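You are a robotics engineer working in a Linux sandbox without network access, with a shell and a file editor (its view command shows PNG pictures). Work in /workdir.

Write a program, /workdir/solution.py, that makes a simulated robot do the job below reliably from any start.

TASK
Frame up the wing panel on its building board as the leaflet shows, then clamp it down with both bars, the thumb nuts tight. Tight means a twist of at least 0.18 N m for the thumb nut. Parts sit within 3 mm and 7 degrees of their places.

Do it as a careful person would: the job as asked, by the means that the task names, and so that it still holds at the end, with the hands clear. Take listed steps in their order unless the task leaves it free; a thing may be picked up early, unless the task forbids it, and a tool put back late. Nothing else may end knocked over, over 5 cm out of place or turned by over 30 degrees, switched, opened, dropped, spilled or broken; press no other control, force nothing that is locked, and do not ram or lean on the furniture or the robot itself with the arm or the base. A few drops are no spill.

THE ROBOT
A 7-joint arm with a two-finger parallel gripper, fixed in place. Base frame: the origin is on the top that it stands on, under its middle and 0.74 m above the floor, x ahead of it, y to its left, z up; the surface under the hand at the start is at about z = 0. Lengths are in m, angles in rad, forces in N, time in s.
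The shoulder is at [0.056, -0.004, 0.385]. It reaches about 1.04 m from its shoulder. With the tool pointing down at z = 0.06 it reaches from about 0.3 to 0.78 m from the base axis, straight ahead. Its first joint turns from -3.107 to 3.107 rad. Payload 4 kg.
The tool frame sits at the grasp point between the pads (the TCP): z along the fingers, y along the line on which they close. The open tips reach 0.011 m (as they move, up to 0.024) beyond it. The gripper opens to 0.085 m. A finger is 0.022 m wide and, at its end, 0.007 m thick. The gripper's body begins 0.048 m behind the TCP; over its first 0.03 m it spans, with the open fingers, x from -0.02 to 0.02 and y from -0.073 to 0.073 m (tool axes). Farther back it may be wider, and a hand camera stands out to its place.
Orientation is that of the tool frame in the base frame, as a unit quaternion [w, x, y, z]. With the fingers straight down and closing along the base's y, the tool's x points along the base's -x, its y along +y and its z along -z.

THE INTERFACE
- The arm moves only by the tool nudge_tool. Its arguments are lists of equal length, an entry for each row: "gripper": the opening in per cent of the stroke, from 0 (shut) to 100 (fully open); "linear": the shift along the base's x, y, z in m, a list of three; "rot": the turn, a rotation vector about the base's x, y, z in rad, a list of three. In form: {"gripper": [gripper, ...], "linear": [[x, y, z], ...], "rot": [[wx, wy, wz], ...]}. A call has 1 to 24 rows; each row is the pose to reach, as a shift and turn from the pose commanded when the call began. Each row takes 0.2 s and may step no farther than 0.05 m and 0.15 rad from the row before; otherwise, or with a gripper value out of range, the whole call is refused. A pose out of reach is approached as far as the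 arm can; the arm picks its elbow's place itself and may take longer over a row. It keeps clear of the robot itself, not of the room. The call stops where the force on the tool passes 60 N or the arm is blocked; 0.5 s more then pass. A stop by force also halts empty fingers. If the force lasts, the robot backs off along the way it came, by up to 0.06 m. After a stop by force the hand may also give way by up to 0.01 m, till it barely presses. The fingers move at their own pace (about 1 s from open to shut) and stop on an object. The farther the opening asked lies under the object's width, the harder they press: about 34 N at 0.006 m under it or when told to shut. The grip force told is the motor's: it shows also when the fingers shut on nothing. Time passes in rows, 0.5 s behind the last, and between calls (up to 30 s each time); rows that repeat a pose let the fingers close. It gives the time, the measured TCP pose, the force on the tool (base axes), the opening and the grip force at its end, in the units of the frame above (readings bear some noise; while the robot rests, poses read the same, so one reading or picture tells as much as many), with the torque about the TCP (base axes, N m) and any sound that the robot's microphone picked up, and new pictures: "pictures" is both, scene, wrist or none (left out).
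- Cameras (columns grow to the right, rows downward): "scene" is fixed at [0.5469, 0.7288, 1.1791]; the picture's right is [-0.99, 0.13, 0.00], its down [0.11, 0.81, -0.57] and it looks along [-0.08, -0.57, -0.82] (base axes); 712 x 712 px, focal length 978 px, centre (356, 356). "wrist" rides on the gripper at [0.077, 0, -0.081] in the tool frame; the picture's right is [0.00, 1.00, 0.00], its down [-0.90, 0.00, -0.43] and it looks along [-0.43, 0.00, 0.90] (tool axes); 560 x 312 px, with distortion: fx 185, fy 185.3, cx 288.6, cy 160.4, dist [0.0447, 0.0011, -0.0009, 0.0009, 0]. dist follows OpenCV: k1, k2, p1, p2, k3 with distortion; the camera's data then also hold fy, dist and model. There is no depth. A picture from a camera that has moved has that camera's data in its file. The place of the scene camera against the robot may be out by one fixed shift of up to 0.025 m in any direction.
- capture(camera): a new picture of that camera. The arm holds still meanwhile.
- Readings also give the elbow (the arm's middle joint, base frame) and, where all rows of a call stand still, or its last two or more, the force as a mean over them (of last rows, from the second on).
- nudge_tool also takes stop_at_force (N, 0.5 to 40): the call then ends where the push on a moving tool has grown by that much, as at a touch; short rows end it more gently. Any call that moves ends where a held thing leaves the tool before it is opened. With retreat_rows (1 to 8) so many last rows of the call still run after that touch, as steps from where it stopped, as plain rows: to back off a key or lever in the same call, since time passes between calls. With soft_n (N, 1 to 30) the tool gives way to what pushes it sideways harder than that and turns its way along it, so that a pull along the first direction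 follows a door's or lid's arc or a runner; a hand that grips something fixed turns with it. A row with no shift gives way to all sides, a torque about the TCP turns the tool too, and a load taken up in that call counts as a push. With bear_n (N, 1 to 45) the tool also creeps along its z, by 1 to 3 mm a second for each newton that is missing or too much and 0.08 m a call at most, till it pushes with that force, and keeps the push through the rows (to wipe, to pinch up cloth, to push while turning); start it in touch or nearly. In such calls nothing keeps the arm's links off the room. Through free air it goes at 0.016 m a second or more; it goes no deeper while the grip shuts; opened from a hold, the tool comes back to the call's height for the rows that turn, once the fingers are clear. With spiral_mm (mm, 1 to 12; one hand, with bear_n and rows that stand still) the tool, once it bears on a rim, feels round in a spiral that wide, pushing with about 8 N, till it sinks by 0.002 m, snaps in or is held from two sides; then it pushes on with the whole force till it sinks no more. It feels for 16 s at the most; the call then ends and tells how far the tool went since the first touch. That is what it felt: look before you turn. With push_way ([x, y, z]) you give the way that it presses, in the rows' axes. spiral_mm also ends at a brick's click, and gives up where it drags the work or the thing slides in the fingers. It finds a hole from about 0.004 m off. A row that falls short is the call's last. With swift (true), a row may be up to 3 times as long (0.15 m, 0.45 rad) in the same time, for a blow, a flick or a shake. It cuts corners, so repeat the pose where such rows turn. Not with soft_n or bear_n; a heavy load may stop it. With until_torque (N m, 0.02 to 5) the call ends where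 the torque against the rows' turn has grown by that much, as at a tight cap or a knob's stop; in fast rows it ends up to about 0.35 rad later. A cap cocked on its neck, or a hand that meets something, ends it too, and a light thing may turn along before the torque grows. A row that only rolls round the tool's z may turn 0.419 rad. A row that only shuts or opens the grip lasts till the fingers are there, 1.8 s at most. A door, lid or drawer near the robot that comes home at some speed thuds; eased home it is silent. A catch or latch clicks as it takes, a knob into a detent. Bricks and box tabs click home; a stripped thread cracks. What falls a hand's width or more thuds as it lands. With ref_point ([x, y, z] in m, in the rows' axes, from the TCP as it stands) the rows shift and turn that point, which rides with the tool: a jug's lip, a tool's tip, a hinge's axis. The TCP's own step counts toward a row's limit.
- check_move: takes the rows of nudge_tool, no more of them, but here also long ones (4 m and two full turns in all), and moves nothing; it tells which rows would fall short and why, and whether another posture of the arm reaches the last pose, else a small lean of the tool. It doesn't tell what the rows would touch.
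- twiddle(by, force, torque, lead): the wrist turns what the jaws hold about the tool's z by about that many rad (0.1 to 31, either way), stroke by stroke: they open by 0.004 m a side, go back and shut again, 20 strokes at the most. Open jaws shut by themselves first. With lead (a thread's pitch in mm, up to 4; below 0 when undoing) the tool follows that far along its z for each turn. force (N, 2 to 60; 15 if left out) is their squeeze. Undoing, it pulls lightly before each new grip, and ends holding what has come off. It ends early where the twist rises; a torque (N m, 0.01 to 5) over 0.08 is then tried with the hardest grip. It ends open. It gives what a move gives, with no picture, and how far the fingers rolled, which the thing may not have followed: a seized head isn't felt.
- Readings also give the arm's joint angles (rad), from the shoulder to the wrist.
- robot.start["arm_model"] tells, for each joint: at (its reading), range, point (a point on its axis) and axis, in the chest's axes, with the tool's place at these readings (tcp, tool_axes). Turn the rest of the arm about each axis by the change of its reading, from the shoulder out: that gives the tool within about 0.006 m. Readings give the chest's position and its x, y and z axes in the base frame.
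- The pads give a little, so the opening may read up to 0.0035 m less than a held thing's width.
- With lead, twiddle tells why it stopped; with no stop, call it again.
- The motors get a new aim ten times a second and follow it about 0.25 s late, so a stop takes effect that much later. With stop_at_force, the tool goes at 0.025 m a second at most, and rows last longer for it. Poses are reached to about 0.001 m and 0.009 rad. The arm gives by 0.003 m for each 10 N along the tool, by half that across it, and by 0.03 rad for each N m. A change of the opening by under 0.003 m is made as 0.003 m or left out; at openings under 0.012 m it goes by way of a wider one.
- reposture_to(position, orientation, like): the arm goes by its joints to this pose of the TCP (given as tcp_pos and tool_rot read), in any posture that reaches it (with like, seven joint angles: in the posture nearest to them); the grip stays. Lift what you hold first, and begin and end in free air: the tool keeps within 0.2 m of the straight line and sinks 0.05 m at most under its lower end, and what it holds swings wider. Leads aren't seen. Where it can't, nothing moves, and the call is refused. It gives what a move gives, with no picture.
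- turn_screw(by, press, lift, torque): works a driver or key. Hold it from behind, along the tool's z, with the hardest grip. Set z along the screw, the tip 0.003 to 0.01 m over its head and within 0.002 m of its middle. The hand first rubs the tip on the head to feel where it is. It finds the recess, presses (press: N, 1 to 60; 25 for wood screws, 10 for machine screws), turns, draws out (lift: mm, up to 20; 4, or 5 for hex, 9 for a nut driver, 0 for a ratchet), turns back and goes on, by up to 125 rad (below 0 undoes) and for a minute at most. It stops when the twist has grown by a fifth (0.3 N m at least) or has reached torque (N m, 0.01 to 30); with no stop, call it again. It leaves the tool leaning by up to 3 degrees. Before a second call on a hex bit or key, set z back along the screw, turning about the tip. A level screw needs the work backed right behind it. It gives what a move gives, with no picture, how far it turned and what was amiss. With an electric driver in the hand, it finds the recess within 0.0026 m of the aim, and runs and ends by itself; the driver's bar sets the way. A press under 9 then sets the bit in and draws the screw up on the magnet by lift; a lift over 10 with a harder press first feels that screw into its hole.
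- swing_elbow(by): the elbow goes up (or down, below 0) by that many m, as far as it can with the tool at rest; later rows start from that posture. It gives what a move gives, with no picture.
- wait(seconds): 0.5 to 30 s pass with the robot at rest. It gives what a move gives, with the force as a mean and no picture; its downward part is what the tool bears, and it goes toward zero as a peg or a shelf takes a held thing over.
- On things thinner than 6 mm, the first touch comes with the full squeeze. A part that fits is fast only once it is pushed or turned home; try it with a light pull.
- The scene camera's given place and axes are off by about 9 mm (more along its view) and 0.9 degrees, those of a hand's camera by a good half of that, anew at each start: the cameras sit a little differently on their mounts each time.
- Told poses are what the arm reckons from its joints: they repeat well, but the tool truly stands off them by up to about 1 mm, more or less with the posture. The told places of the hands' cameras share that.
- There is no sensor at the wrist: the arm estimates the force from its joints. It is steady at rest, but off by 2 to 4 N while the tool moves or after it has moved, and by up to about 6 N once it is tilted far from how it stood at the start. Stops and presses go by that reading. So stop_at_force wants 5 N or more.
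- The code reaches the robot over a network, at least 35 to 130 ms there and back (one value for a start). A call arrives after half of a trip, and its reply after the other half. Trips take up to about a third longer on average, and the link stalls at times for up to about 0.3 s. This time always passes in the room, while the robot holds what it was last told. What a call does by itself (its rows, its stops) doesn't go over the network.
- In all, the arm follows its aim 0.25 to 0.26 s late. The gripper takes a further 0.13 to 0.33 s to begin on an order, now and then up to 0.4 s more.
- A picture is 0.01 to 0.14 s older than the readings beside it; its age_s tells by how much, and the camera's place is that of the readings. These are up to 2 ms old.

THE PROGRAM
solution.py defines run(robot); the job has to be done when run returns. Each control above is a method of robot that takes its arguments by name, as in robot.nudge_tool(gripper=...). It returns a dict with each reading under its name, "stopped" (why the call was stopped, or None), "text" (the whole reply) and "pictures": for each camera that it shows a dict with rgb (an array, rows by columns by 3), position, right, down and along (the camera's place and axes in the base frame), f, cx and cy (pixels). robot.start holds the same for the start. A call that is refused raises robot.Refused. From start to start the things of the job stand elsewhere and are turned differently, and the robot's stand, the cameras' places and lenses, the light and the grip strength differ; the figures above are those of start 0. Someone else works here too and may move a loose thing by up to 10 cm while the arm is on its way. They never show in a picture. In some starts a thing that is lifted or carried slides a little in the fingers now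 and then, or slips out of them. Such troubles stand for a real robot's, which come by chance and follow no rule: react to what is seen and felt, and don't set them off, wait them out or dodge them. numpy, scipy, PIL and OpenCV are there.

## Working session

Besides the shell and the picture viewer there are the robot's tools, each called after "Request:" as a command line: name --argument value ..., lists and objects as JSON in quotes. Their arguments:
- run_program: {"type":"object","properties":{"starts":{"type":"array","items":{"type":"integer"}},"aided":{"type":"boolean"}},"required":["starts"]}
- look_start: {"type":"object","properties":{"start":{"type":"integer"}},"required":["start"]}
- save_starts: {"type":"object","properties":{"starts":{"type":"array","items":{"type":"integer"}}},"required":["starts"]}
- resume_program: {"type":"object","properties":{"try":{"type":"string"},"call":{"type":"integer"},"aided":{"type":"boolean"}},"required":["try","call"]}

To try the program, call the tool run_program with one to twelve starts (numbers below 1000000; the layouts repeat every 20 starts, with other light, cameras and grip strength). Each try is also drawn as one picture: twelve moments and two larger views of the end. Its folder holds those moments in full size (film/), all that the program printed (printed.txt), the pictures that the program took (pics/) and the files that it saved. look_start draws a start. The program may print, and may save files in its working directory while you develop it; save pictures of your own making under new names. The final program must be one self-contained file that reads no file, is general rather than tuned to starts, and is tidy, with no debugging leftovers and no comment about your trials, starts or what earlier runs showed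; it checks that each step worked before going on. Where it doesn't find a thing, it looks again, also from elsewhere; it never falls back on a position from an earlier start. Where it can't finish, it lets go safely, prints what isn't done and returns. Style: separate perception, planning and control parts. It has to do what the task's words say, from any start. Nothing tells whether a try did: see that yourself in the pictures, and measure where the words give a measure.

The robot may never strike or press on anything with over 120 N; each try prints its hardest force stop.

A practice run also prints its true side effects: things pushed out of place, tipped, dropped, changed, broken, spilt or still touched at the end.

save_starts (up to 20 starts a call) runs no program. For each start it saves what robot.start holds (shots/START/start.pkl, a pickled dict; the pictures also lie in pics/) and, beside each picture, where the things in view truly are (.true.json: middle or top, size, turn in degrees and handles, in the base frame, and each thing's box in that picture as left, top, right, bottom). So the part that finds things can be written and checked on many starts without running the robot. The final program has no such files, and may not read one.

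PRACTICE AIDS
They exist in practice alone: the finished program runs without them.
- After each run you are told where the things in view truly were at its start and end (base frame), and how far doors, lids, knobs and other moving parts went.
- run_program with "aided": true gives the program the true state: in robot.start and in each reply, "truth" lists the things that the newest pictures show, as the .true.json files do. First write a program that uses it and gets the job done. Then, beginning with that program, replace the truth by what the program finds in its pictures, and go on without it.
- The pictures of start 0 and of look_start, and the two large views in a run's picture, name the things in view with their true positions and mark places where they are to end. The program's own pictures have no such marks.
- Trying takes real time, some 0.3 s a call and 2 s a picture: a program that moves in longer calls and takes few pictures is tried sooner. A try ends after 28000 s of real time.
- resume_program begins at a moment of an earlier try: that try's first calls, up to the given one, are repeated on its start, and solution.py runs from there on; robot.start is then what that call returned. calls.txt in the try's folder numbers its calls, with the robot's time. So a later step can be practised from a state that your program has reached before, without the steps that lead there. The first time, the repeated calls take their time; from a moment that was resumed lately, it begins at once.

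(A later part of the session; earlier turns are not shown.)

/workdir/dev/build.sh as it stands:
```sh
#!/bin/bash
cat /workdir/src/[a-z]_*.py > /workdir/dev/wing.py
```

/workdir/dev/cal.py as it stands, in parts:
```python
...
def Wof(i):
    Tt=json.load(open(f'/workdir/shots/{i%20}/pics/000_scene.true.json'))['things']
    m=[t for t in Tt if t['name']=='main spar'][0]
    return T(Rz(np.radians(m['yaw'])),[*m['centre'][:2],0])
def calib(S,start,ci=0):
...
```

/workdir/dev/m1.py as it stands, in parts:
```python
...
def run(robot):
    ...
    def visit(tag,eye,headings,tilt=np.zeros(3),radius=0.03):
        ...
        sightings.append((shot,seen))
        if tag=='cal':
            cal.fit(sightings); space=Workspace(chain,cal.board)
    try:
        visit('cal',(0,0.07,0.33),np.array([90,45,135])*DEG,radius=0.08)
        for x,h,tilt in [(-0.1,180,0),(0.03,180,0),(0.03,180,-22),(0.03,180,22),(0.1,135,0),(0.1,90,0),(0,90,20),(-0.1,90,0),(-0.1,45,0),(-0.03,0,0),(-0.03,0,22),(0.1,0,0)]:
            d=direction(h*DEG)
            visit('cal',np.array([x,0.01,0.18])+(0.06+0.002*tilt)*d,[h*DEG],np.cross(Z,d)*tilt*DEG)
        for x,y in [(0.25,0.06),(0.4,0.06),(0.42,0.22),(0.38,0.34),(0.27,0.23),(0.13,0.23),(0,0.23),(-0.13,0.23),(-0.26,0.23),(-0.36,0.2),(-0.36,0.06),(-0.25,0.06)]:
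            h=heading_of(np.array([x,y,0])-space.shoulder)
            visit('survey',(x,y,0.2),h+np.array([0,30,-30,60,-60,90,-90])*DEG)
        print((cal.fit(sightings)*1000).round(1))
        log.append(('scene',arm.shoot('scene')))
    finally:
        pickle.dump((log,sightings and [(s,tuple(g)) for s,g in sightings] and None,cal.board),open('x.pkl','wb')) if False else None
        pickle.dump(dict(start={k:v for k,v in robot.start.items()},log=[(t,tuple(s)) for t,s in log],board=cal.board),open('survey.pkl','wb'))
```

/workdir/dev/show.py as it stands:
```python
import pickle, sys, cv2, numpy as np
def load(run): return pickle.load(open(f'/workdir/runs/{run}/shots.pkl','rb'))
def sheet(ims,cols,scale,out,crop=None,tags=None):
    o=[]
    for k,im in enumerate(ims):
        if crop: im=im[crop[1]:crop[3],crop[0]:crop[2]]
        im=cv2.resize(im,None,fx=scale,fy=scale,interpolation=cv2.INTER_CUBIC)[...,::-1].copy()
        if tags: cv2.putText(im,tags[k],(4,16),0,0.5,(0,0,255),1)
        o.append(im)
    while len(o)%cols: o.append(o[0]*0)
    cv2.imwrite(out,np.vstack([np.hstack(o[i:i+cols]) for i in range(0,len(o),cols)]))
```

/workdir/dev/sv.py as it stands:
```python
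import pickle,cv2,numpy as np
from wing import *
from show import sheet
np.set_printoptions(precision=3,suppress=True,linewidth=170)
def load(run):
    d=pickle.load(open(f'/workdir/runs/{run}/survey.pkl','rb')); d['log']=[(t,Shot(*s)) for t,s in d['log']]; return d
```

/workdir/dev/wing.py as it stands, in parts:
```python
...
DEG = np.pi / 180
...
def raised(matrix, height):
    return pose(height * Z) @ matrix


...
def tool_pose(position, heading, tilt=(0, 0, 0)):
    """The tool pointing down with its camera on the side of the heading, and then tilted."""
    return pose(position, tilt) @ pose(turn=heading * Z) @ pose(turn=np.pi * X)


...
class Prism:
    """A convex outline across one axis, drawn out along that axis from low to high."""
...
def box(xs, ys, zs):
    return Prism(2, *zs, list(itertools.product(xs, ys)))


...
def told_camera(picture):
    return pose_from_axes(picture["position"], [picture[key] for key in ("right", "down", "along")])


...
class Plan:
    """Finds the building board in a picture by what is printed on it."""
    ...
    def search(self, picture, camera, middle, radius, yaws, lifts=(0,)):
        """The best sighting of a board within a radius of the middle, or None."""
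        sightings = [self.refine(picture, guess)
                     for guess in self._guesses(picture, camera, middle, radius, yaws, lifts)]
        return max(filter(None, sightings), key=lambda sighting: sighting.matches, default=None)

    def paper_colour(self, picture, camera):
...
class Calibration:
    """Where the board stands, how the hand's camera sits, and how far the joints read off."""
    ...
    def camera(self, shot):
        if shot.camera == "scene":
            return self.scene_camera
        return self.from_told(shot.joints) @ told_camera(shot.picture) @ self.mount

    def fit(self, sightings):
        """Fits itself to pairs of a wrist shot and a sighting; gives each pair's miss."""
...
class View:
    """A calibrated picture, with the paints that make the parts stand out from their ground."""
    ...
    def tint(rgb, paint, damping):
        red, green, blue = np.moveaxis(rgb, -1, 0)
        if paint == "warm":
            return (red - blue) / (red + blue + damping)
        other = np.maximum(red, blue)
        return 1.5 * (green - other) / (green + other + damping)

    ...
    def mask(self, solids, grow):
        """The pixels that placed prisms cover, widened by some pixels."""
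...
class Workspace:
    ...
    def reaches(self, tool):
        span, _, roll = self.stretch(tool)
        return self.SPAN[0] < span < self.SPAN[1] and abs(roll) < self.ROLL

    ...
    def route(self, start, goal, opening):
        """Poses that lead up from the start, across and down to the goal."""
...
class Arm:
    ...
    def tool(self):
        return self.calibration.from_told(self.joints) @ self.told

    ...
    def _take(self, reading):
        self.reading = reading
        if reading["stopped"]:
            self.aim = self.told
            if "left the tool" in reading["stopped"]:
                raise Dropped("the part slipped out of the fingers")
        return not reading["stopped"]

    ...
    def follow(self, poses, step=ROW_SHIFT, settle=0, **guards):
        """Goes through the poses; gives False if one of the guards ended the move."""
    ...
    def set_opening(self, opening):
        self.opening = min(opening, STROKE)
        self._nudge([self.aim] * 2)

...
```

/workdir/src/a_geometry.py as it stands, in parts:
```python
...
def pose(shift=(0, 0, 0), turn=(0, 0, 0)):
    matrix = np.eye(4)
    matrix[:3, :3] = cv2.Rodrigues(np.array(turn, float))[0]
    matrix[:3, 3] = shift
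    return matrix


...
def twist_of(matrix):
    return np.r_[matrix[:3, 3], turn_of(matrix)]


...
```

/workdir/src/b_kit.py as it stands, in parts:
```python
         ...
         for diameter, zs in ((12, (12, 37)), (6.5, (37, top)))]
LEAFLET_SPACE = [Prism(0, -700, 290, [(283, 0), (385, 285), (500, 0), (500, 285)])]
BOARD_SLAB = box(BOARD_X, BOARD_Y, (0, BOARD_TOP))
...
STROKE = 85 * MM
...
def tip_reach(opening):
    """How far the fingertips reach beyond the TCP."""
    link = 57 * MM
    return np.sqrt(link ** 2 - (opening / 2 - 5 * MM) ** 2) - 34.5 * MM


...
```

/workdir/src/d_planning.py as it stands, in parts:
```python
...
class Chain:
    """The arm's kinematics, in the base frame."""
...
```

View /workdir/v/a.png

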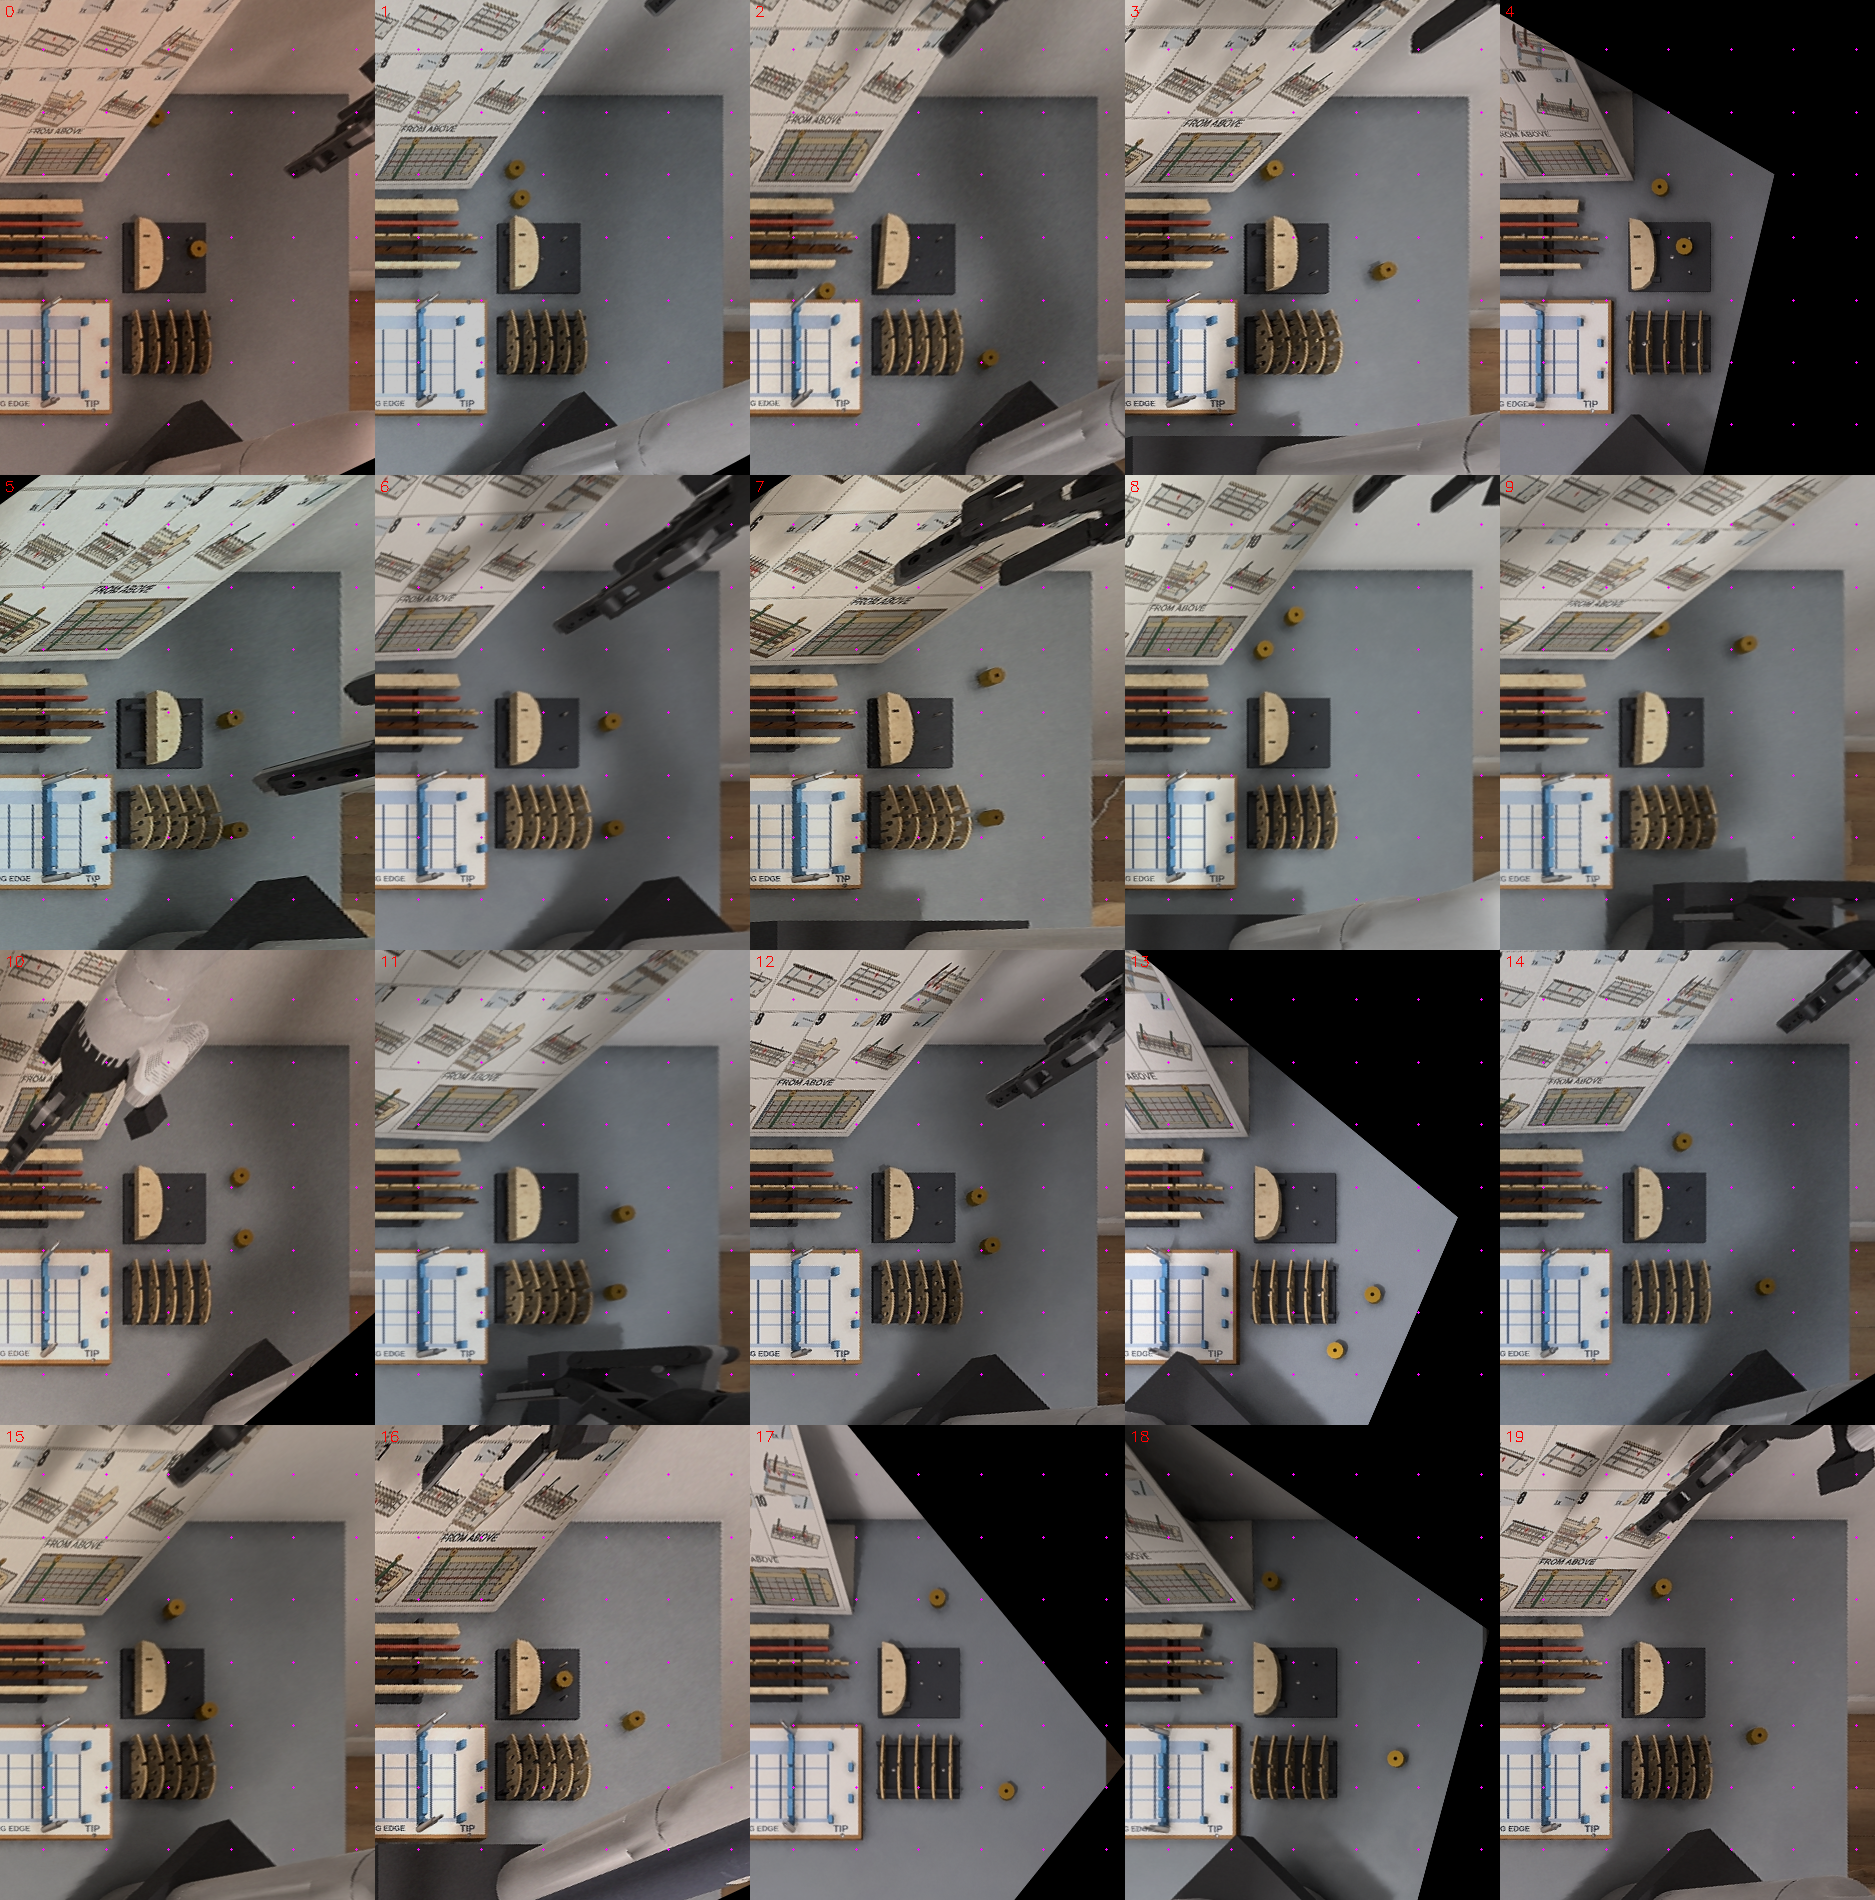

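```bash
cd /workdir/dev; python - <<'E'
s=open('/workdir/src/b_kit.py').read()
s=s.replace('''LEAFLET_SPACE = [Prism(0, -700, 290, [(283, 0), (385, 285), (500, 0), (500, 285)])]''','''LEAFLET_SPACE = [Prism(0, -700, 270, [(283, 0), (385, 285), (500, 0), (500, 285)]),
                 box((-900, 900), (420, 600), (0, 1500))]''')
open('/workdir/src/b_kit.py','w').write(s)
s=open('m1.py').read()
a=s.index('        for x,y in [(0.25'); b=s.index('        print((cal.fit')
s=s[:a]+'''        for x,y in [(0.22,0.1),(0.33,0.1),(0.44,0.1),(0.44,0.25),(0.43,0.37),(0.33,0.37),(0.32,0.25),(0.18,0.25),(0.04,0.25),(-0.1,0.25),(-0.24,0.25),(-0.35,0.23),(-0.35,0.1),(-0.24,0.1)]:
            visit('survey',(x,y,0.21),np.array([90,60,120,30,150,0,180])*DEG)
'''+s[b:]
s=s.replace("        print((cal.fit(sightings)*1000).round(1))","        print((cal.fit(sightings)*1000).max().round(1))")
s=s.replace('''    finally:
        pickle.dump((log,sightings and [(s,tuple(g)) for s,g in sightings] and None,cal.board),open('x.pkl','wb')) if False else None
''','''        T=tool_pose((-0.035,0.01,0.045),90*DEG)
        if space.reaches(T):
            arm.follow(space.route(arm.tool,T,STROKE),settle=1)
            for w in (0,0.03,0.085):
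                arm.set_opening(w); f0=arm.push
                arm.follow([raised(T,-0.03)],step=0.002,stop_at_force=6)
                arm._take(robot.wait(seconds=0.5))
                print(w,round(arm.width,4),'z',(arm.tool[2,3]*1000-12).round(2),'F',round(f0,1),round(arm.push,1),'model',round(tip_reach(w)*1000,1))
                arm.follow([T],settle=1)
    finally:
''')
open('m1.py','w').write(s)
E
bash build.sh; cat wing.py m1.py > ../solution.py
```

```text
(no output)
```

Request:
run_program --starts '[0,2,8,9,13,15,17,18]'

```text
start 0: the program ran to its end; ended at 113 s after 70 calls; force stops 0; side effects: none; picture: runs/013_start0/film.png
truly, at the start (base frame, m): leading edge strip middle [0.496, -0.086, 0.017], turned -135.0 degrees; main spar middle [0.501, -0.114, 0.02], turned -135.0 degrees; rear spar middle [0.517, -0.129, 0.018], turned -135.0 degrees; top stringer middle [0.544, -0.134, 0.016], turned -135.0 degrees; trailing edge strip middle [0.565, -0.155, 0.016], turned -135.0 degrees; root rib middle [0.627, 0.214, 0.018], turned -135.0 degrees; root rib middle [0.589, 0.176, 0.018], turned -135.0 degrees; wing rib middle [0.646, 0.233, 0.018], turned -135.0 degrees; wing rib middle [0.608, 0.195, 0.018], turned -135.0 degrees; wing rib middle [0.57, 0.157, 0.018], turned -135.0 degrees; wing rib middle [0.225, -0.188, 0.018], turned -135.0 degrees; wing rib middle [0.206, -0.207, 0.018], turned -135.0 degrees; wing rib middle [0.187, -0.226, 0.018], turned -135.0 degrees; wing rib middle [0.168, -0.246, 0.018], turned -135.0 degrees; wing rib middle [0.149, -0.265, 0.018], turned -135.0 degrees; wing tip block middle [0.311, -0.3, 0.017], turned -135.0 degrees
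truly, at the end (base frame, m): leading edge strip middle [0.496, -0.086, 0.017], turned -135.0 degrees; main spar middle [0.501, -0.114, 0.02], turned -135.0 degrees; rear spar middle [0.517, -0.129, 0.018], turned -135.0 degrees; top stringer middle [0.544, -0.134, 0.016], turned -135.0 degrees; trailing edge strip middle [0.565, -0.155, 0.016], turned -135.0 degrees; root rib middle [0.627, 0.214, 0.018], turned -135.0 degrees; root rib middle [0.589, 0.176, 0.018], turned -135.0 degrees; wing rib middle [0.646, 0.233, 0.018], turned -135.0 degrees; wing rib middle [0.608, 0.195, 0.018], turned -135.0 degrees; wing rib middle [0.57, 0.157, 0.018], turned -135.0 degrees; wing rib middle [0.225, -0.188, 0.018], turned -135.0 degrees; wing rib middle [0.206, -0.207, 0.018], turned -135.0 degrees; wing rib middle [0.187, -0.226, 0.018], turned -135.0 degrees; wing rib middle [0.168, -0.246, 0.018], turned -135.0 degrees; wing rib middle [0.149, -0.265, 0.018], turned -135.0 degrees; wing tip block middle [0.311, -0.3, 0.017], turned -135.0 degrees
1.1
0 0.0 z 23.24 F 0.1 -0.3 model 22.3
0.03 0.03 z 22.84 F 1.2 0.5 model 21.6
0.085 0.0853 z 10.14 F -0.6 0.3 model 8.4

start 2: the program ran to its end; ended at 114 s after 70 calls; force stops 0; side effects: none; picture: runs/013_start2/film.png
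truly, at the start (base frame, m): leading edge strip middle [0.567, -0.016, 0.017], turned -135.0 degrees; main spar middle [0.572, -0.043, 0.02], turned -135.0 degrees; rear spar middle [0.583, -0.064, 0.018], turned -135.0 degrees; top stringer middle [0.614, -0.063, 0.016], turned -135.0 degrees; trailing edge strip middle [0.636, -0.084, 0.016], turned -135.0 degrees; root rib middle [0.698, 0.285, 0.018], turned -135.0 degrees; root rib middle [0.66, 0.247, 0.018], turned -135.0 degrees; wing rib middle [0.717, 0.304, 0.018], turned -135.0 degrees; wing rib middle [0.679, 0.266, 0.018], turned -135.0 degrees; wing rib middle [0.641, 0.228, 0.018], turned -135.0 degrees; wing rib middle [0.296, -0.118, 0.018], turned -135.0 degrees; wing rib middle [0.277, -0.137, 0.018], turned -135.0 degrees; wing rib middle [0.258, -0.156, 0.018], turned -135.0 degrees; wing rib middle [0.238, -0.175, 0.018], turned -135.0 degrees; wing rib middle [0.219, -0.194, 0.018], turned -135.0 degrees; wing tip block middle [0.388, -0.224, 0.017], turned -139.0 degrees
truly, at the end (base frame, m): leading edge strip middle [0.567, -0.016, 0.017], turned -135.0 degrees; main spar middle [0.572, -0.043, 0.02], turned -135.0 degrees; rear spar middle [0.583, -0.064, 0.018], turned -135.0 degrees; top stringer middle [0.614, -0.063, 0.016], turned -135.0 degrees; trailing edge strip middle [0.636, -0.084, 0.016], turned -135.0 degrees; root rib middle [0.698, 0.285, 0.018], turned -135.0 degrees; root rib middle [0.66, 0.247, 0.018], turned -135.0 degrees; wing rib middle [0.717, 0.304, 0.018], turned -135.0 degrees; wing rib middle [0.679, 0.266, 0.018], turned -135.0 degrees; wing rib middle [0.641, 0.228, 0.018], turned -135.0 degrees; wing rib middle [0.296, -0.118, 0.018], turned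 -135.0 degrees; wing rib middle [0.277, -0.137, 0.018], turned -135.0 degrees; wing rib middle [0.258, -0.156, 0.018], turned -135.0 degrees; wing rib middle [0.238, -0.175, 0.018], turned -135.0 degrees; wing rib middle [0.219, -0.194, 0.018], turned -135.0 degrees; wing tip block middle [0.388, -0.224, 0.017], turned -139.0 degrees
0.8
0 0.0 z 23.48 F 0.1 0.6 model 22.3
0.03 0.0301 z 23.18 F -2.0 -0.8 model 21.6
0.085 0.0853 z 10.58 F -1.8 0.2 model 8.4

start 8: the program ran to its end; ended at 111 s after 70 calls; force stops 0; side effects: none; picture: runs/013_start8/film.png
truly, at the start (base frame, m): leading edge strip middle [0.412, 0.19, 0.017], turned -90.0 degrees; main spar middle [0.435, 0.174, 0.02], turned -90.0 degrees; rear spar middle [0.457, 0.174, 0.018], turned -90.0 degrees; top stringer middle [0.479, 0.19, 0.016], turned -90.0 degrees; trailing edge strip middle [0.509, 0.19, 0.016], turned -90.0 degrees; root rib middle [0.292, 0.495, 0.018], turned -90.0 degrees; root rib middle [0.292, 0.441, 0.018], turned -90.0 degrees; wing rib middle [0.292, 0.522, 0.018], turned -90.0 degrees; wing rib middle [0.292, 0.468, 0.018], turned -90.0 degrees; wing rib middle [0.292, 0.414, 0.018], turned -90.0 degrees; wing rib middle [0.292, -0.074, 0.018], turned -90.0 degrees; wing rib middle [0.292, -0.101, 0.018], turned -90.0 degrees; wing rib middle [0.292, -0.128, 0.018], turned -90.0 degrees; wing rib middle [0.292, -0.155, 0.018], turned -90.0 degrees; wing rib middle [0.292, -0.182, 0.018], turned -90.0 degrees; wing tip block middle [0.432, -0.093, 0.017], turned -90.0 degrees
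truly, at the end (base frame, m): leading edge strip middle [0.412, 0.19, 0.017], turned -90.0 degrees; main spar middle [0.435, 0.174, 0.02], turned -90.0 degrees; rear spar middle [0.457, 0.174, 0.018], turned -90.0 degrees; top stringer middle [0.479, 0.19, 0.016], turned -90.0 degrees; trailing edge strip middle [0.509, 0.19, 0.016], turned -90.0 degrees; root rib middle [0.292, 0.495, 0.018], turned -90.0 degrees; root rib middle [0.292, 0.441, 0.018], turned -90.0 degrees; wing rib middle [0.292, 0.522, 0.018], turned -90.0 degrees; wing rib middle [0.292, 0.468, 0.018], turned -90.0 degrees; wing rib middle [0.292, 0.414, 0.018], turned -90.0 degrees; wing rib middle [0.292, -0.074, 0.018], turned -90.0 degrees; wing rib middle [0.292, -0.101, 0.018], turned -90.0 degrees; wing rib middle [0.292, -0.128, 0.018], turned -90.0 degrees; wing rib middle [0.292, -0.155, 0.018], turned -90.0 degrees; wing rib middle [0.292, -0.182, 0.018], turned -90.0 degrees; wing tip block middle [0.432, -0.093, 0.017], turned -90.0 degrees
1.4
0 0.0 z 23.53 F 0.7 2.3 model 22.3
0.03 0.03 z 22.83 F -0.8 0.7 model 21.6
0.085 0.0852 z 10.14 F 0.8 0.1 model 8.4

start 9: the program ran to its end; ended at 203 s after 135 calls; force stops 0; side effects: none; picture: runs/013_start9/film.png
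truly, at the start (base frame, m): leading edge strip middle [0.34, -0.362, 0.017], turned 180.0 degrees; main spar middle [0.324, -0.385, 0.02], turned 180.0 degrees; rear spar middle [0.324, -0.407, 0.018], turned 180.0 degrees; top stringer middle [0.34, -0.429, 0.016], turned 180.0 degrees; trailing edge strip middle [0.34, -0.459, 0.016], turned 180.0 degrees; root rib middle [0.645, -0.243, 0.018], turned 180.0 degrees; root rib middle [0.591, -0.242, 0.018], turned 180.0 degrees; wing rib middle [0.672, -0.243, 0.018], turned 180.0 degrees; wing rib middle [0.618, -0.243, 0.018], turned 180.0 degrees; wing rib middle [0.564, -0.242, 0.018], turned 180.0 degrees; wing rib middle [0.076, -0.242, 0.018], turned 180.0 degrees; wing rib middle [0.049, -0.242, 0.018], turned 180.0 degrees; wing rib middle [0.022, -0.242, 0.018], turned 180.0 degrees; wing rib middle [-0.005, -0.242, 0.018], turned 180.0 degrees; wing rib middle [-0.032, -0.242, 0.018], turned 180.0 degrees; wing tip block middle [0.056, -0.382, 0.017], turned 177.0 degrees
truly, at the end (base frame, m): leading edge strip middle [0.34, -0.362, 0.017], turned 180.0 degrees; main spar middle [0.324, -0.385, 0.02], turned 180.0 degrees; rear spar middle [0.324, -0.407, 0.018], turned 180.0 degrees; top stringer middle [0.34, -0.429, 0.016], turned 180.0 degrees; trailing edge strip middle [0.34, -0.459, 0.016], turned 180.0 degrees; root rib middle [0.645, -0.243, 0.018], turned 180.0 degrees; root rib middle [0.591, -0.242, 0.018], turned 180.0 degrees; wing rib middle [0.672, -0.243, 0.018], turned 180.0 degrees; wing rib middle [0.618, -0.243, 0.018], turned 180.0 degrees; wing rib middle [0.564, -0.242, 0.018], turned 180.0 degrees; wing rib middle [0.076, -0.242, 0.018], turned 180.0 degrees; wing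 rib middle [0.049, -0.242, 0.018], turned 180.0 degrees; wing rib middle [0.022, -0.242, 0.018], turned 180.0 degrees; wing rib middle [-0.005, -0.242, 0.018], turned 180.0 degrees; wing rib middle [-0.032, -0.242, 0.018], turned 180.0 degrees; wing tip block middle [0.056, -0.382, 0.017], turned 177.0 degrees
110e-01 -1.790e-01  2.000e-03  8.000e-03  2.129e+00] [-1.517  0.942 -2.072  2.395  0.808  1.408  2.395]
cal miss [-0.13  -0.026 -0.18   0.007  0.012  2.127] [-1.669  0.637 -1.878  2.368  0.695  1.115  1.95 ]
cal miss [-0.183 -0.027 -0.125  0.01   0.004  2.129] [-2.882 -0.499 -1.859  1.967 -0.648  1.414 -2.405]
cal miss [-0.128  0.038 -0.201 -0.263  0.094  2.268] [-2.632 -0.963 -1.431  1.834 -0.829  1.721 -2.487]
cal miss [-0.075  0.167 -0.247 -0.22   0.196  2.23 ] [-2.597 -1.07  -1.122  1.869 -0.859  2.021 -3.056]
cal unseen
cal miss [ 0.004  0.184 -0.232 -0.12   0.233  1.503] [-2.611 -1.112 -1.108  1.92  -0.88   2.023 -3.053]
cal unseen
cal miss [-0.085  0.183 -0.179  0.166  0.527  1.576] [-2.625 -1.121 -1.079  1.944 -0.881  2.04  -3.065]
cal unseen
cal miss [-0.117  0.179 -0.229 -0.146  0.227  1.606] [-2.649 -1.134 -1.065  1.969 -0.88   2.046 -3.061]
cal unseen
survey miss [-0.275 -0.082 -0.194 -0.292  0.136  2.712] [-2.67  -1.152 -1.035  2.009 -0.874  2.047 -3.061]
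survey miss [ 0.048 -0.318 -0.146  0.193  0.021 -1.867] [-3.063 -1.236 -0.948  2.264 -0.805  1.927 -3.063]
survey miss [-0.136 -0.363 -0.17   0.238 -0.02  -2.286] [-3.061 -1.234 -0.798  2.285 -0.668  2.018 -3.056]
survey miss [-0.275 -0.364 -0.171  0.227 -0.004 -2.321] [-3.06  -1.206 -0.831  2.274 -0.703  1.983 -3.06 ]
survey miss [-0.384 -0.356 -0.172  0.218  0.003 -2.353] [-3.063 -1.187 -0.866  2.251 -0.733  1.96  -3.063]
survey miss [-0.382 -0.267 -0.184  0.187  0.016 -2.353] [-3.061 -1.225 -0.798  2.217 -0.733  2.037 -3.061]
survey miss [-0.272 -0.246 -0.176  0.158  0.035 -2.28 ] [-3.061 -1.243 -0.737  2.286 -0.696  2.019 -3.058]
survey miss [-0.386 -0.215 -0.251 -0.203 -0.053  2.991] [-2.402 -1.063 -0.892  1.941 -0.843  2.051 -3.06 ]
survey miss [-0.373 -0.069 -0.241 -0.205 -0.064  3.086] [-2.457 -1.089 -0.873  1.981 -0.84   2.053 -3.063]
survey miss [-0.366  0.073 -0.236 -0.21  -0.075  3.125] [-2.484 -1.1   -0.866  2.004 -0.843  2.049 -3.06 ]
survey miss [-0.362  0.215 -0.233  0.207  0.086 -3.111] [-2.496 -1.103 -0.864  2.019 -0.845  2.042 -3.067]
survey miss [-0.394  0.293 -0.261 -0.174 -0.008  2.789] [-2.309 -1.044 -0.958  1.836 -0.873  2.049 -3.063]
survey miss [-0.262  0.295 -0.257 -0.175 -0.024  2.816] [-2.314 -1.045 -0.951  1.857 -0.876  2.042 -3.068]
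survey miss [-0.258  0.187 -0.255 -0.176 -0.029  2.842] [-2.328 -1.056 -0.939  1.873 -0.874  2.046 -3.067]
2.2
0 0.0 z 337.99 F -0.8 -0.5 model 22.3
0.03 0.03 z 337.99 F -1.9 0.2 model 21.6
0.085 0.0852 z 338.69 F -0.9 0.5 model 8.4

start 13: the program ran to its end; ended at 112 s after 71 calls; force stops 0; side effects: none; picture: runs/013_start13/film.png
truly, at the start (base frame, m): leading edge strip middle [0.426, -0.157, 0.017], turned -135.0 degrees; main spar middle [0.431, -0.184, 0.02], turned -135.0 degrees; rear spar middle [0.446, -0.2, 0.018], turned -135.0 degrees; top stringer middle [0.473, -0.204, 0.016], turned -135.0 degrees; trailing edge strip middle [0.494, -0.225, 0.016], turned -135.0 degrees; root rib middle [0.557, 0.143, 0.018], turned -135.0 degrees; root rib middle [0.518, 0.105, 0.018], turned -135.0 degrees; wing rib middle [0.576, 0.163, 0.018], turned -135.0 degrees; wing rib middle [0.538, 0.124, 0.018], turned -135.0 degrees; wing rib middle [0.499, 0.086, 0.018], turned -135.0 degrees; wing rib middle [0.154, -0.259, 0.018], turned -135.0 degrees; wing rib middle [0.135, -0.278, 0.018], turned -135.0 degrees; wing rib middle [0.116, -0.297, 0.018], turned -135.0 degrees; wing rib middle [0.097, -0.316, 0.018], turned -135.0 degrees; wing rib middle [0.078, -0.335, 0.018], turned -135.0 degrees; wing tip block middle [0.24, -0.371, 0.017], turned -135.0 degrees
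truly, at the end (base frame, m): leading edge strip middle [0.426, -0.157, 0.017], turned -135.0 degrees; main spar middle [0.431, -0.184, 0.02], turned -135.0 degrees; rear spar middle [0.446, -0.2, 0.018], turned -135.0 degrees; top stringer middle [0.473, -0.204, 0.016], turned -135.0 degrees; trailing edge strip middle [0.494, -0.225, 0.016], turned -135.0 degrees; root rib middle [0.557, 0.143, 0.018], turned -135.0 degrees; root rib middle [0.518, 0.105, 0.018], turned -135.0 degrees; wing rib middle [0.576, 0.163, 0.018], turned -135.0 degrees; wing rib middle [0.538, 0.124, 0.018], turned -135.0 degrees; wing rib middle [0.499, 0.086, 0.018], turned -135.0 degrees; wing rib middle [0.154, -0.259, 0.018], turned -135.0 degrees; wing rib middle [0.135, -0.278, 0.018], turned -135.0 degrees; wing rib middle [0.116, -0.297, 0.018], turned -135.0 degrees; wing rib middle [0.097, -0.316, 0.018], turned -135.0 degrees; wing rib middle [0.078, -0.335, 0.018], turned -135.0 degrees; wing tip block middle [0.24, -0.371, 0.017], turned -135.0 degrees
1.0
0 0.0 z 23.06 F 0.7 0.7 model 22.3
0.03 0.0301 z 22.56 F -0.6 1.3 model 21.6
0.085 0.0851 z 9.86 F -0.3 1.4 model 8.4

start 15: the program ran to its end; ended at 107 s after 70 calls; force stops 0; side effects: none; picture: runs/013_start15/film.png
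truly, at the start (base frame, m): leading edge strip middle [0.496, -0.086, 0.017], turned -135.0 degrees; main spar middle [0.501, -0.114, 0.02], turned -135.0 degrees; rear spar middle [0.517, -0.129, 0.018], turned -135.0 degrees; top stringer middle [0.544, -0.134, 0.016], turned -135.0 degrees; trailing edge strip middle [0.565, -0.155, 0.016], turned -135.0 degrees; root rib middle [0.627, 0.214, 0.018], turned -135.0 degrees; root rib middle [0.589, 0.176, 0.018], turned -135.0 degrees; wing rib middle [0.646, 0.233, 0.018], turned -135.0 degrees; wing rib middle [0.608, 0.195, 0.018], turned -135.0 degrees; wing rib middle [0.57, 0.157, 0.018], turned -135.0 degrees; wing rib middle [0.225, -0.188, 0.018], turned -135.0 degrees; wing rib middle [0.206, -0.207, 0.018], turned -135.0 degrees; wing rib middle [0.187, -0.226, 0.018], turned -135.0 degrees; wing rib middle [0.168, -0.246, 0.018], turned -135.0 degrees; wing rib middle [0.149, -0.265, 0.018], turned -135.0 degrees; wing tip block middle [0.311, -0.3, 0.017], turned -135.0 degrees
truly, at the end (base frame, m): leading edge strip middle [0.496, -0.086, 0.017], turned -135.0 degrees; main spar middle [0.501, -0.114, 0.02], turned -135.0 degrees; rear spar middle [0.517, -0.129, 0.018], turned -135.0 degrees; top stringer middle [0.544, -0.134, 0.016], turned -135.0 degrees; trailing edge strip middle [0.565, -0.155, 0.016], turned -135.0 degrees; root rib middle [0.627, 0.214, 0.018], turned -135.0 degrees; root rib middle [0.589, 0.176, 0.018], turned -135.0 degrees; wing rib middle [0.646, 0.233, 0.018], turned -135.0 degrees; wing rib middle [0.608, 0.195, 0.018], turned -135.0 degrees; wing rib middle [0.57, 0.157, 0.018], turned -135.0 degrees; wing rib middle [0.225, -0.188, 0.018], turned -135.0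 degrees; wing rib middle [0.206, -0.207, 0.018], turned -135.0 degrees; wing rib middle [0.187, -0.226, 0.018], turned -135.0 degrees; wing rib middle [0.168, -0.246, 0.018], turned -135.0 degrees; wing rib middle [0.149, -0.265, 0.018], turned -135.0 degrees; wing tip block middle [0.311, -0.3, 0.017], turned -135.0 degrees
0.9
0 0.0 z 23.1 F 0.3 1.6 model 22.3
0.03 0.03 z 23.0 F 0.1 2.5 model 21.6
0.085 0.0848 z 10.5 F 2.7 2.2 model 8.4

start 17: the program ran to its end; ended at 102 s after 60 calls; force stops 0; side effects: none; picture: runs/013_start17/film.png
truly, at the start (base frame, m): leading edge strip middle [0.581, 0.002, 0.017], turned -45.0 degrees; main spar middle [0.609, 0.007, 0.02], turned -45.0 degrees; rear spar middle [0.624, 0.022, 0.018], turned -45.0 degrees; top stringer middle [0.629, 0.049, 0.016], turned -45.0 degrees; trailing edge strip middle [0.65, 0.07, 0.016], turned -45.0 degrees; root rib middle [0.281, 0.133, 0.018], turned -45.0 degrees; root rib middle [0.319, 0.094, 0.018], turned -45.0 degrees; wing rib middle [0.262, 0.152, 0.018], turned -45.0 degrees; wing rib middle [0.3, 0.113, 0.018], turned -45.0 degrees; wing rib middle [0.338, 0.075, 0.018], turned -45.0 degrees; wing rib middle [0.683, -0.27, 0.018], turned -45.0 degrees; wing rib middle [0.702, -0.289, 0.018], turned -45.0 degrees; wing rib middle [0.722, -0.308, 0.018], turned -45.0 degrees; wing rib middle [0.741, -0.327, 0.018], turned -45.0 degrees; wing rib middle [0.76, -0.346, 0.018], turned -45.0 degrees; wing tip block middle [0.795, -0.184, 0.017], turned -45.0 degrees
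truly, at the end (base frame, m): leading edge strip middle [0.581, 0.002, 0.017], turned -45.0 degrees; main spar middle [0.609, 0.007, 0.02], turned -45.0 degrees; rear spar middle [0.624, 0.022, 0.018], turned -45.0 degrees; top stringer middle [0.629, 0.049, 0.016], turned -45.0 degrees; trailing edge strip middle [0.65, 0.07, 0.016], turned -45.0 degrees; root rib middle [0.281, 0.133, 0.018], turned -45.0 degrees; root rib middle [0.319, 0.094, 0.018], turned -45.0 degrees; wing rib middle [0.262, 0.152, 0.018], turned -45.0 degrees; wing rib middle [0.3, 0.113, 0.018], turned -45.0 degrees; wing rib middle [0.338, 0.075, 0.018], turned -45.0 degrees; wing rib middle [0.683, -0.27, 0.018], turned -45.0 degrees; wing rib middle [0.702, -0.289, 0.018], turned -45.0 degrees; wing rib middle [0.722, -0.308, 0.018], turned -45.0 degrees; wing rib middle [0.741, -0.327, 0.018], turned -45.0 degrees; wing rib middle [0.76, -0.346, 0.018], turned -45.0 degrees; wing tip block middle [0.795, -0.184, 0.017], turned -45.0 degrees
cal no viewpoint
cal no viewpoint
survey no viewpoint
survey no viewpoint
survey no viewpoint
0.8
0 0.0 z 23.35 F 0.8 2.4 model 22.3
0.03 0.03 z 22.84 F 3.4 2.9 model 21.6
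0.085 0.0853 z 10.34 F 2.1 2.7 model 8.4

start 18: the program ran to its end; ended at 114 s after 71 calls; force stops 0; side effects: none; picture: runs/013_start18/film.png
truly, at the start (base frame, m): leading edge strip middle [0.496, -0.086, 0.017], turned -135.0 degrees; main spar middle [0.501, -0.114, 0.02], turned -135.0 degrees; rear spar middle [0.517, -0.129, 0.018], turned -135.0 degrees; top stringer middle [0.544, -0.134, 0.016], turned -135.0 degrees; trailing edge strip middle [0.565, -0.155, 0.016], turned -135.0 degrees; root rib middle [0.627, 0.214, 0.018], turned -135.0 degrees; root rib middle [0.589, 0.176, 0.018], turned -135.0 degrees; wing rib middle [0.646, 0.233, 0.018], turned -135.0 degrees; wing rib middle [0.608, 0.195, 0.018], turned -135.0 degrees; wing rib middle [0.57, 0.157, 0.018], turned -135.0 degrees; wing rib middle [0.225, -0.188, 0.018], turned -135.0 degrees; wing rib middle [0.206, -0.207, 0.018], turned -135.0 degrees; wing rib middle [0.187, -0.226, 0.018], turned -135.0 degrees; wing rib middle [0.168, -0.246, 0.018], turned -135.0 degrees; wing rib middle [0.149, -0.265, 0.018], turned -135.0 degrees; wing tip block middle [0.311, -0.3, 0.017], turned -135.0 degrees
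truly, at the end (base frame, m): leading edge strip middle [0.496, -0.086, 0.017], turned -135.0 degrees; main spar middle [0.501, -0.114, 0.02], turned -135.0 degrees; rear spar middle [0.517, -0.129, 0.018], turned -135.0 degrees; top stringer middle [0.544, -0.134, 0.016], turned -135.0 degrees; trailing edge strip middle [0.565, -0.155, 0.016], turned -135.0 degrees; root rib middle [0.627, 0.214, 0.018], turned -135.0 degrees; root rib middle [0.589, 0.176, 0.018], turned -135.0 degrees; wing rib middle [0.646, 0.233, 0.018], turned -135.0 degrees; wing rib middle [0.608, 0.195, 0.018], turned -135.0 degrees; wing rib middle [0.57, 0.157, 0.018], turned -135.0 degrees; wing rib middle [0.225, -0.188, 0.018], turned -135.0 degrees; wing rib middle [0.206, -0.207, 0.018], turned -135.0 degrees; wing rib middle [0.187, -0.226, 0.018], turned -135.0 degrees; wing rib middle [0.168, -0.246, 0.018], turned -135.0 degrees; wing rib middle [0.149, -0.265, 0.018], turned -135.0 degrees; wing tip block middle [0.311, -0.3, 0.017], turned -135.0 degrees
1.1
0 0.0 z 22.87 F 0.6 2.2 model 22.3
0.03 0.03 z 22.77 F 0.1 3.4 model 21.6
0.085 0.0851 z 10.07 F 1.0 2.7 model 8.4
```

```bash
cd /workdir/dev; sed -i 's/ - 34.5 \* MM/ - 32.8 * MM/' ../src/b_kit.py; bash build.sh; cat >> sv.py <<'E'
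import os
PLAN=Plan()
def prep(run):
    d=load(run); chain=Chain(d['start']); cal=Calibration(chain,d['board']); f=f'/workdir/runs/{run}/calib.pkl'
    if not os.path.exists(f):
        S=[]
        for t,s in d['log']:
            if s.camera!='wrist': continue
            g=PLAN.search(s.picture,cal.camera(s),(0,0),0.03,np.array([-4,0,4])*DEG,(-0.01,0,0.01))
            if g is not None: S.append((s,g))
        cal.fit(S)
        wr=np.vstack([PLAN.paper_colour(s.picture,g.camera) for s,g in S])
        pic=d['start']['pictures']['scene']; g=PLAN.search(pic,told_camera(pic),(0.35,0),0.4,np.arange(0,360,4)*DEG)
        white=dict(wrist=np.median(wr,0),scene=np.median(PLAN.paper_colour(pic,g.camera),0))
        pickle.dump(dict(board=cal.board,mount=cal.mount,offsets=cal.offsets,scene_camera=g.camera,white=white),open(f,'wb'))
    cal.__dict__.update(pickle.load(open(f,'rb')))
    return d,chain,cal
RUNS=['013_start%d'%i for i in (0,2,8,13,15,17,18)]+['012_start7']
E
cat > t11.py <<'E'
from sv import *
import cal as C
ims=[]
for r in RUNS:
    d,chain,cal=prep(r); i=int(r.split('start')[1])
    print(r,cal.white,(1000*twist_of(inv(C.Wof(i)@pose([0.0043,-0.1735,0]))@cal.board)).round(1))
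d,chain,cal=prep(RUNS[0])
for k in (14,17,20,24):
    v=View(d['log'][k][1],cal); m=v.mask(v.hand,1)
    im=v.picture['rgb'].copy(); cs,_=cv2.findContours(m.astype(np.uint8),cv2.RETR_LIST,cv2.CHAIN_APPROX_NONE); cv2.drawContours(im,cs,-1,(0,255,0),1)
    ims+= [im]+[np.repeat(np.clip(100+250*View.tint(v.rgb,'warm',c),0,255).astype(np.uint8)[...,None],3,2) for c in (0.5,0.15)]
sheet(ims,3,1.1,'/workdir/v/a.png')
E
python t11.py
```

```text
013_start0 {'wrist': array([221., 225., 222.]), 'scene': array([248., 228., 205.])} [-0.8  0.4  0.6 -0.   0.4  0.5]
013_start2 {'wrist': array([238., 215., 198.]), 'scene': array([236. , 226.5, 214. ])} [-0.1  0.6  0.1 -0.1 -0.1 -0.4]
013_start8 {'wrist': array([226.5, 221.5, 213. ]), 'scene': array([230., 230., 220.])} [ 0.   0.7  0.3  0.1  0.4 -2.2]
013_start13 {'wrist': array([220. , 218.5, 223. ]), 'scene': array([208.5, 200.5, 198.5])} [ 0.5  0.4  0.8 -0.3  0.  -0.1]
013_start15 {'wrist': array([225., 211., 220.]), 'scene': array([202., 195., 183.])} [-0.9  0.2  0.7 -0.1  0.4  1.1]
013_start17 {'wrist': array([240., 231., 226.]), 'scene': array([225. , 215. , 209.5])} [-0.1 -0.3  0.8  0.   0.3 -0.8]
013_start18 {'wrist': array([228., 226., 218.]), 'scene': array([242., 235., 230.])} [-0.6  0.4  0.7  0.7 -0.3  1.1]
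012_start7 {'wrist': array([226., 216., 204.]), 'scene': array([243.5, 232. , 212. ])} [ 0.2  0.4  0.5 -0.4 -0.6 -1.1]
```

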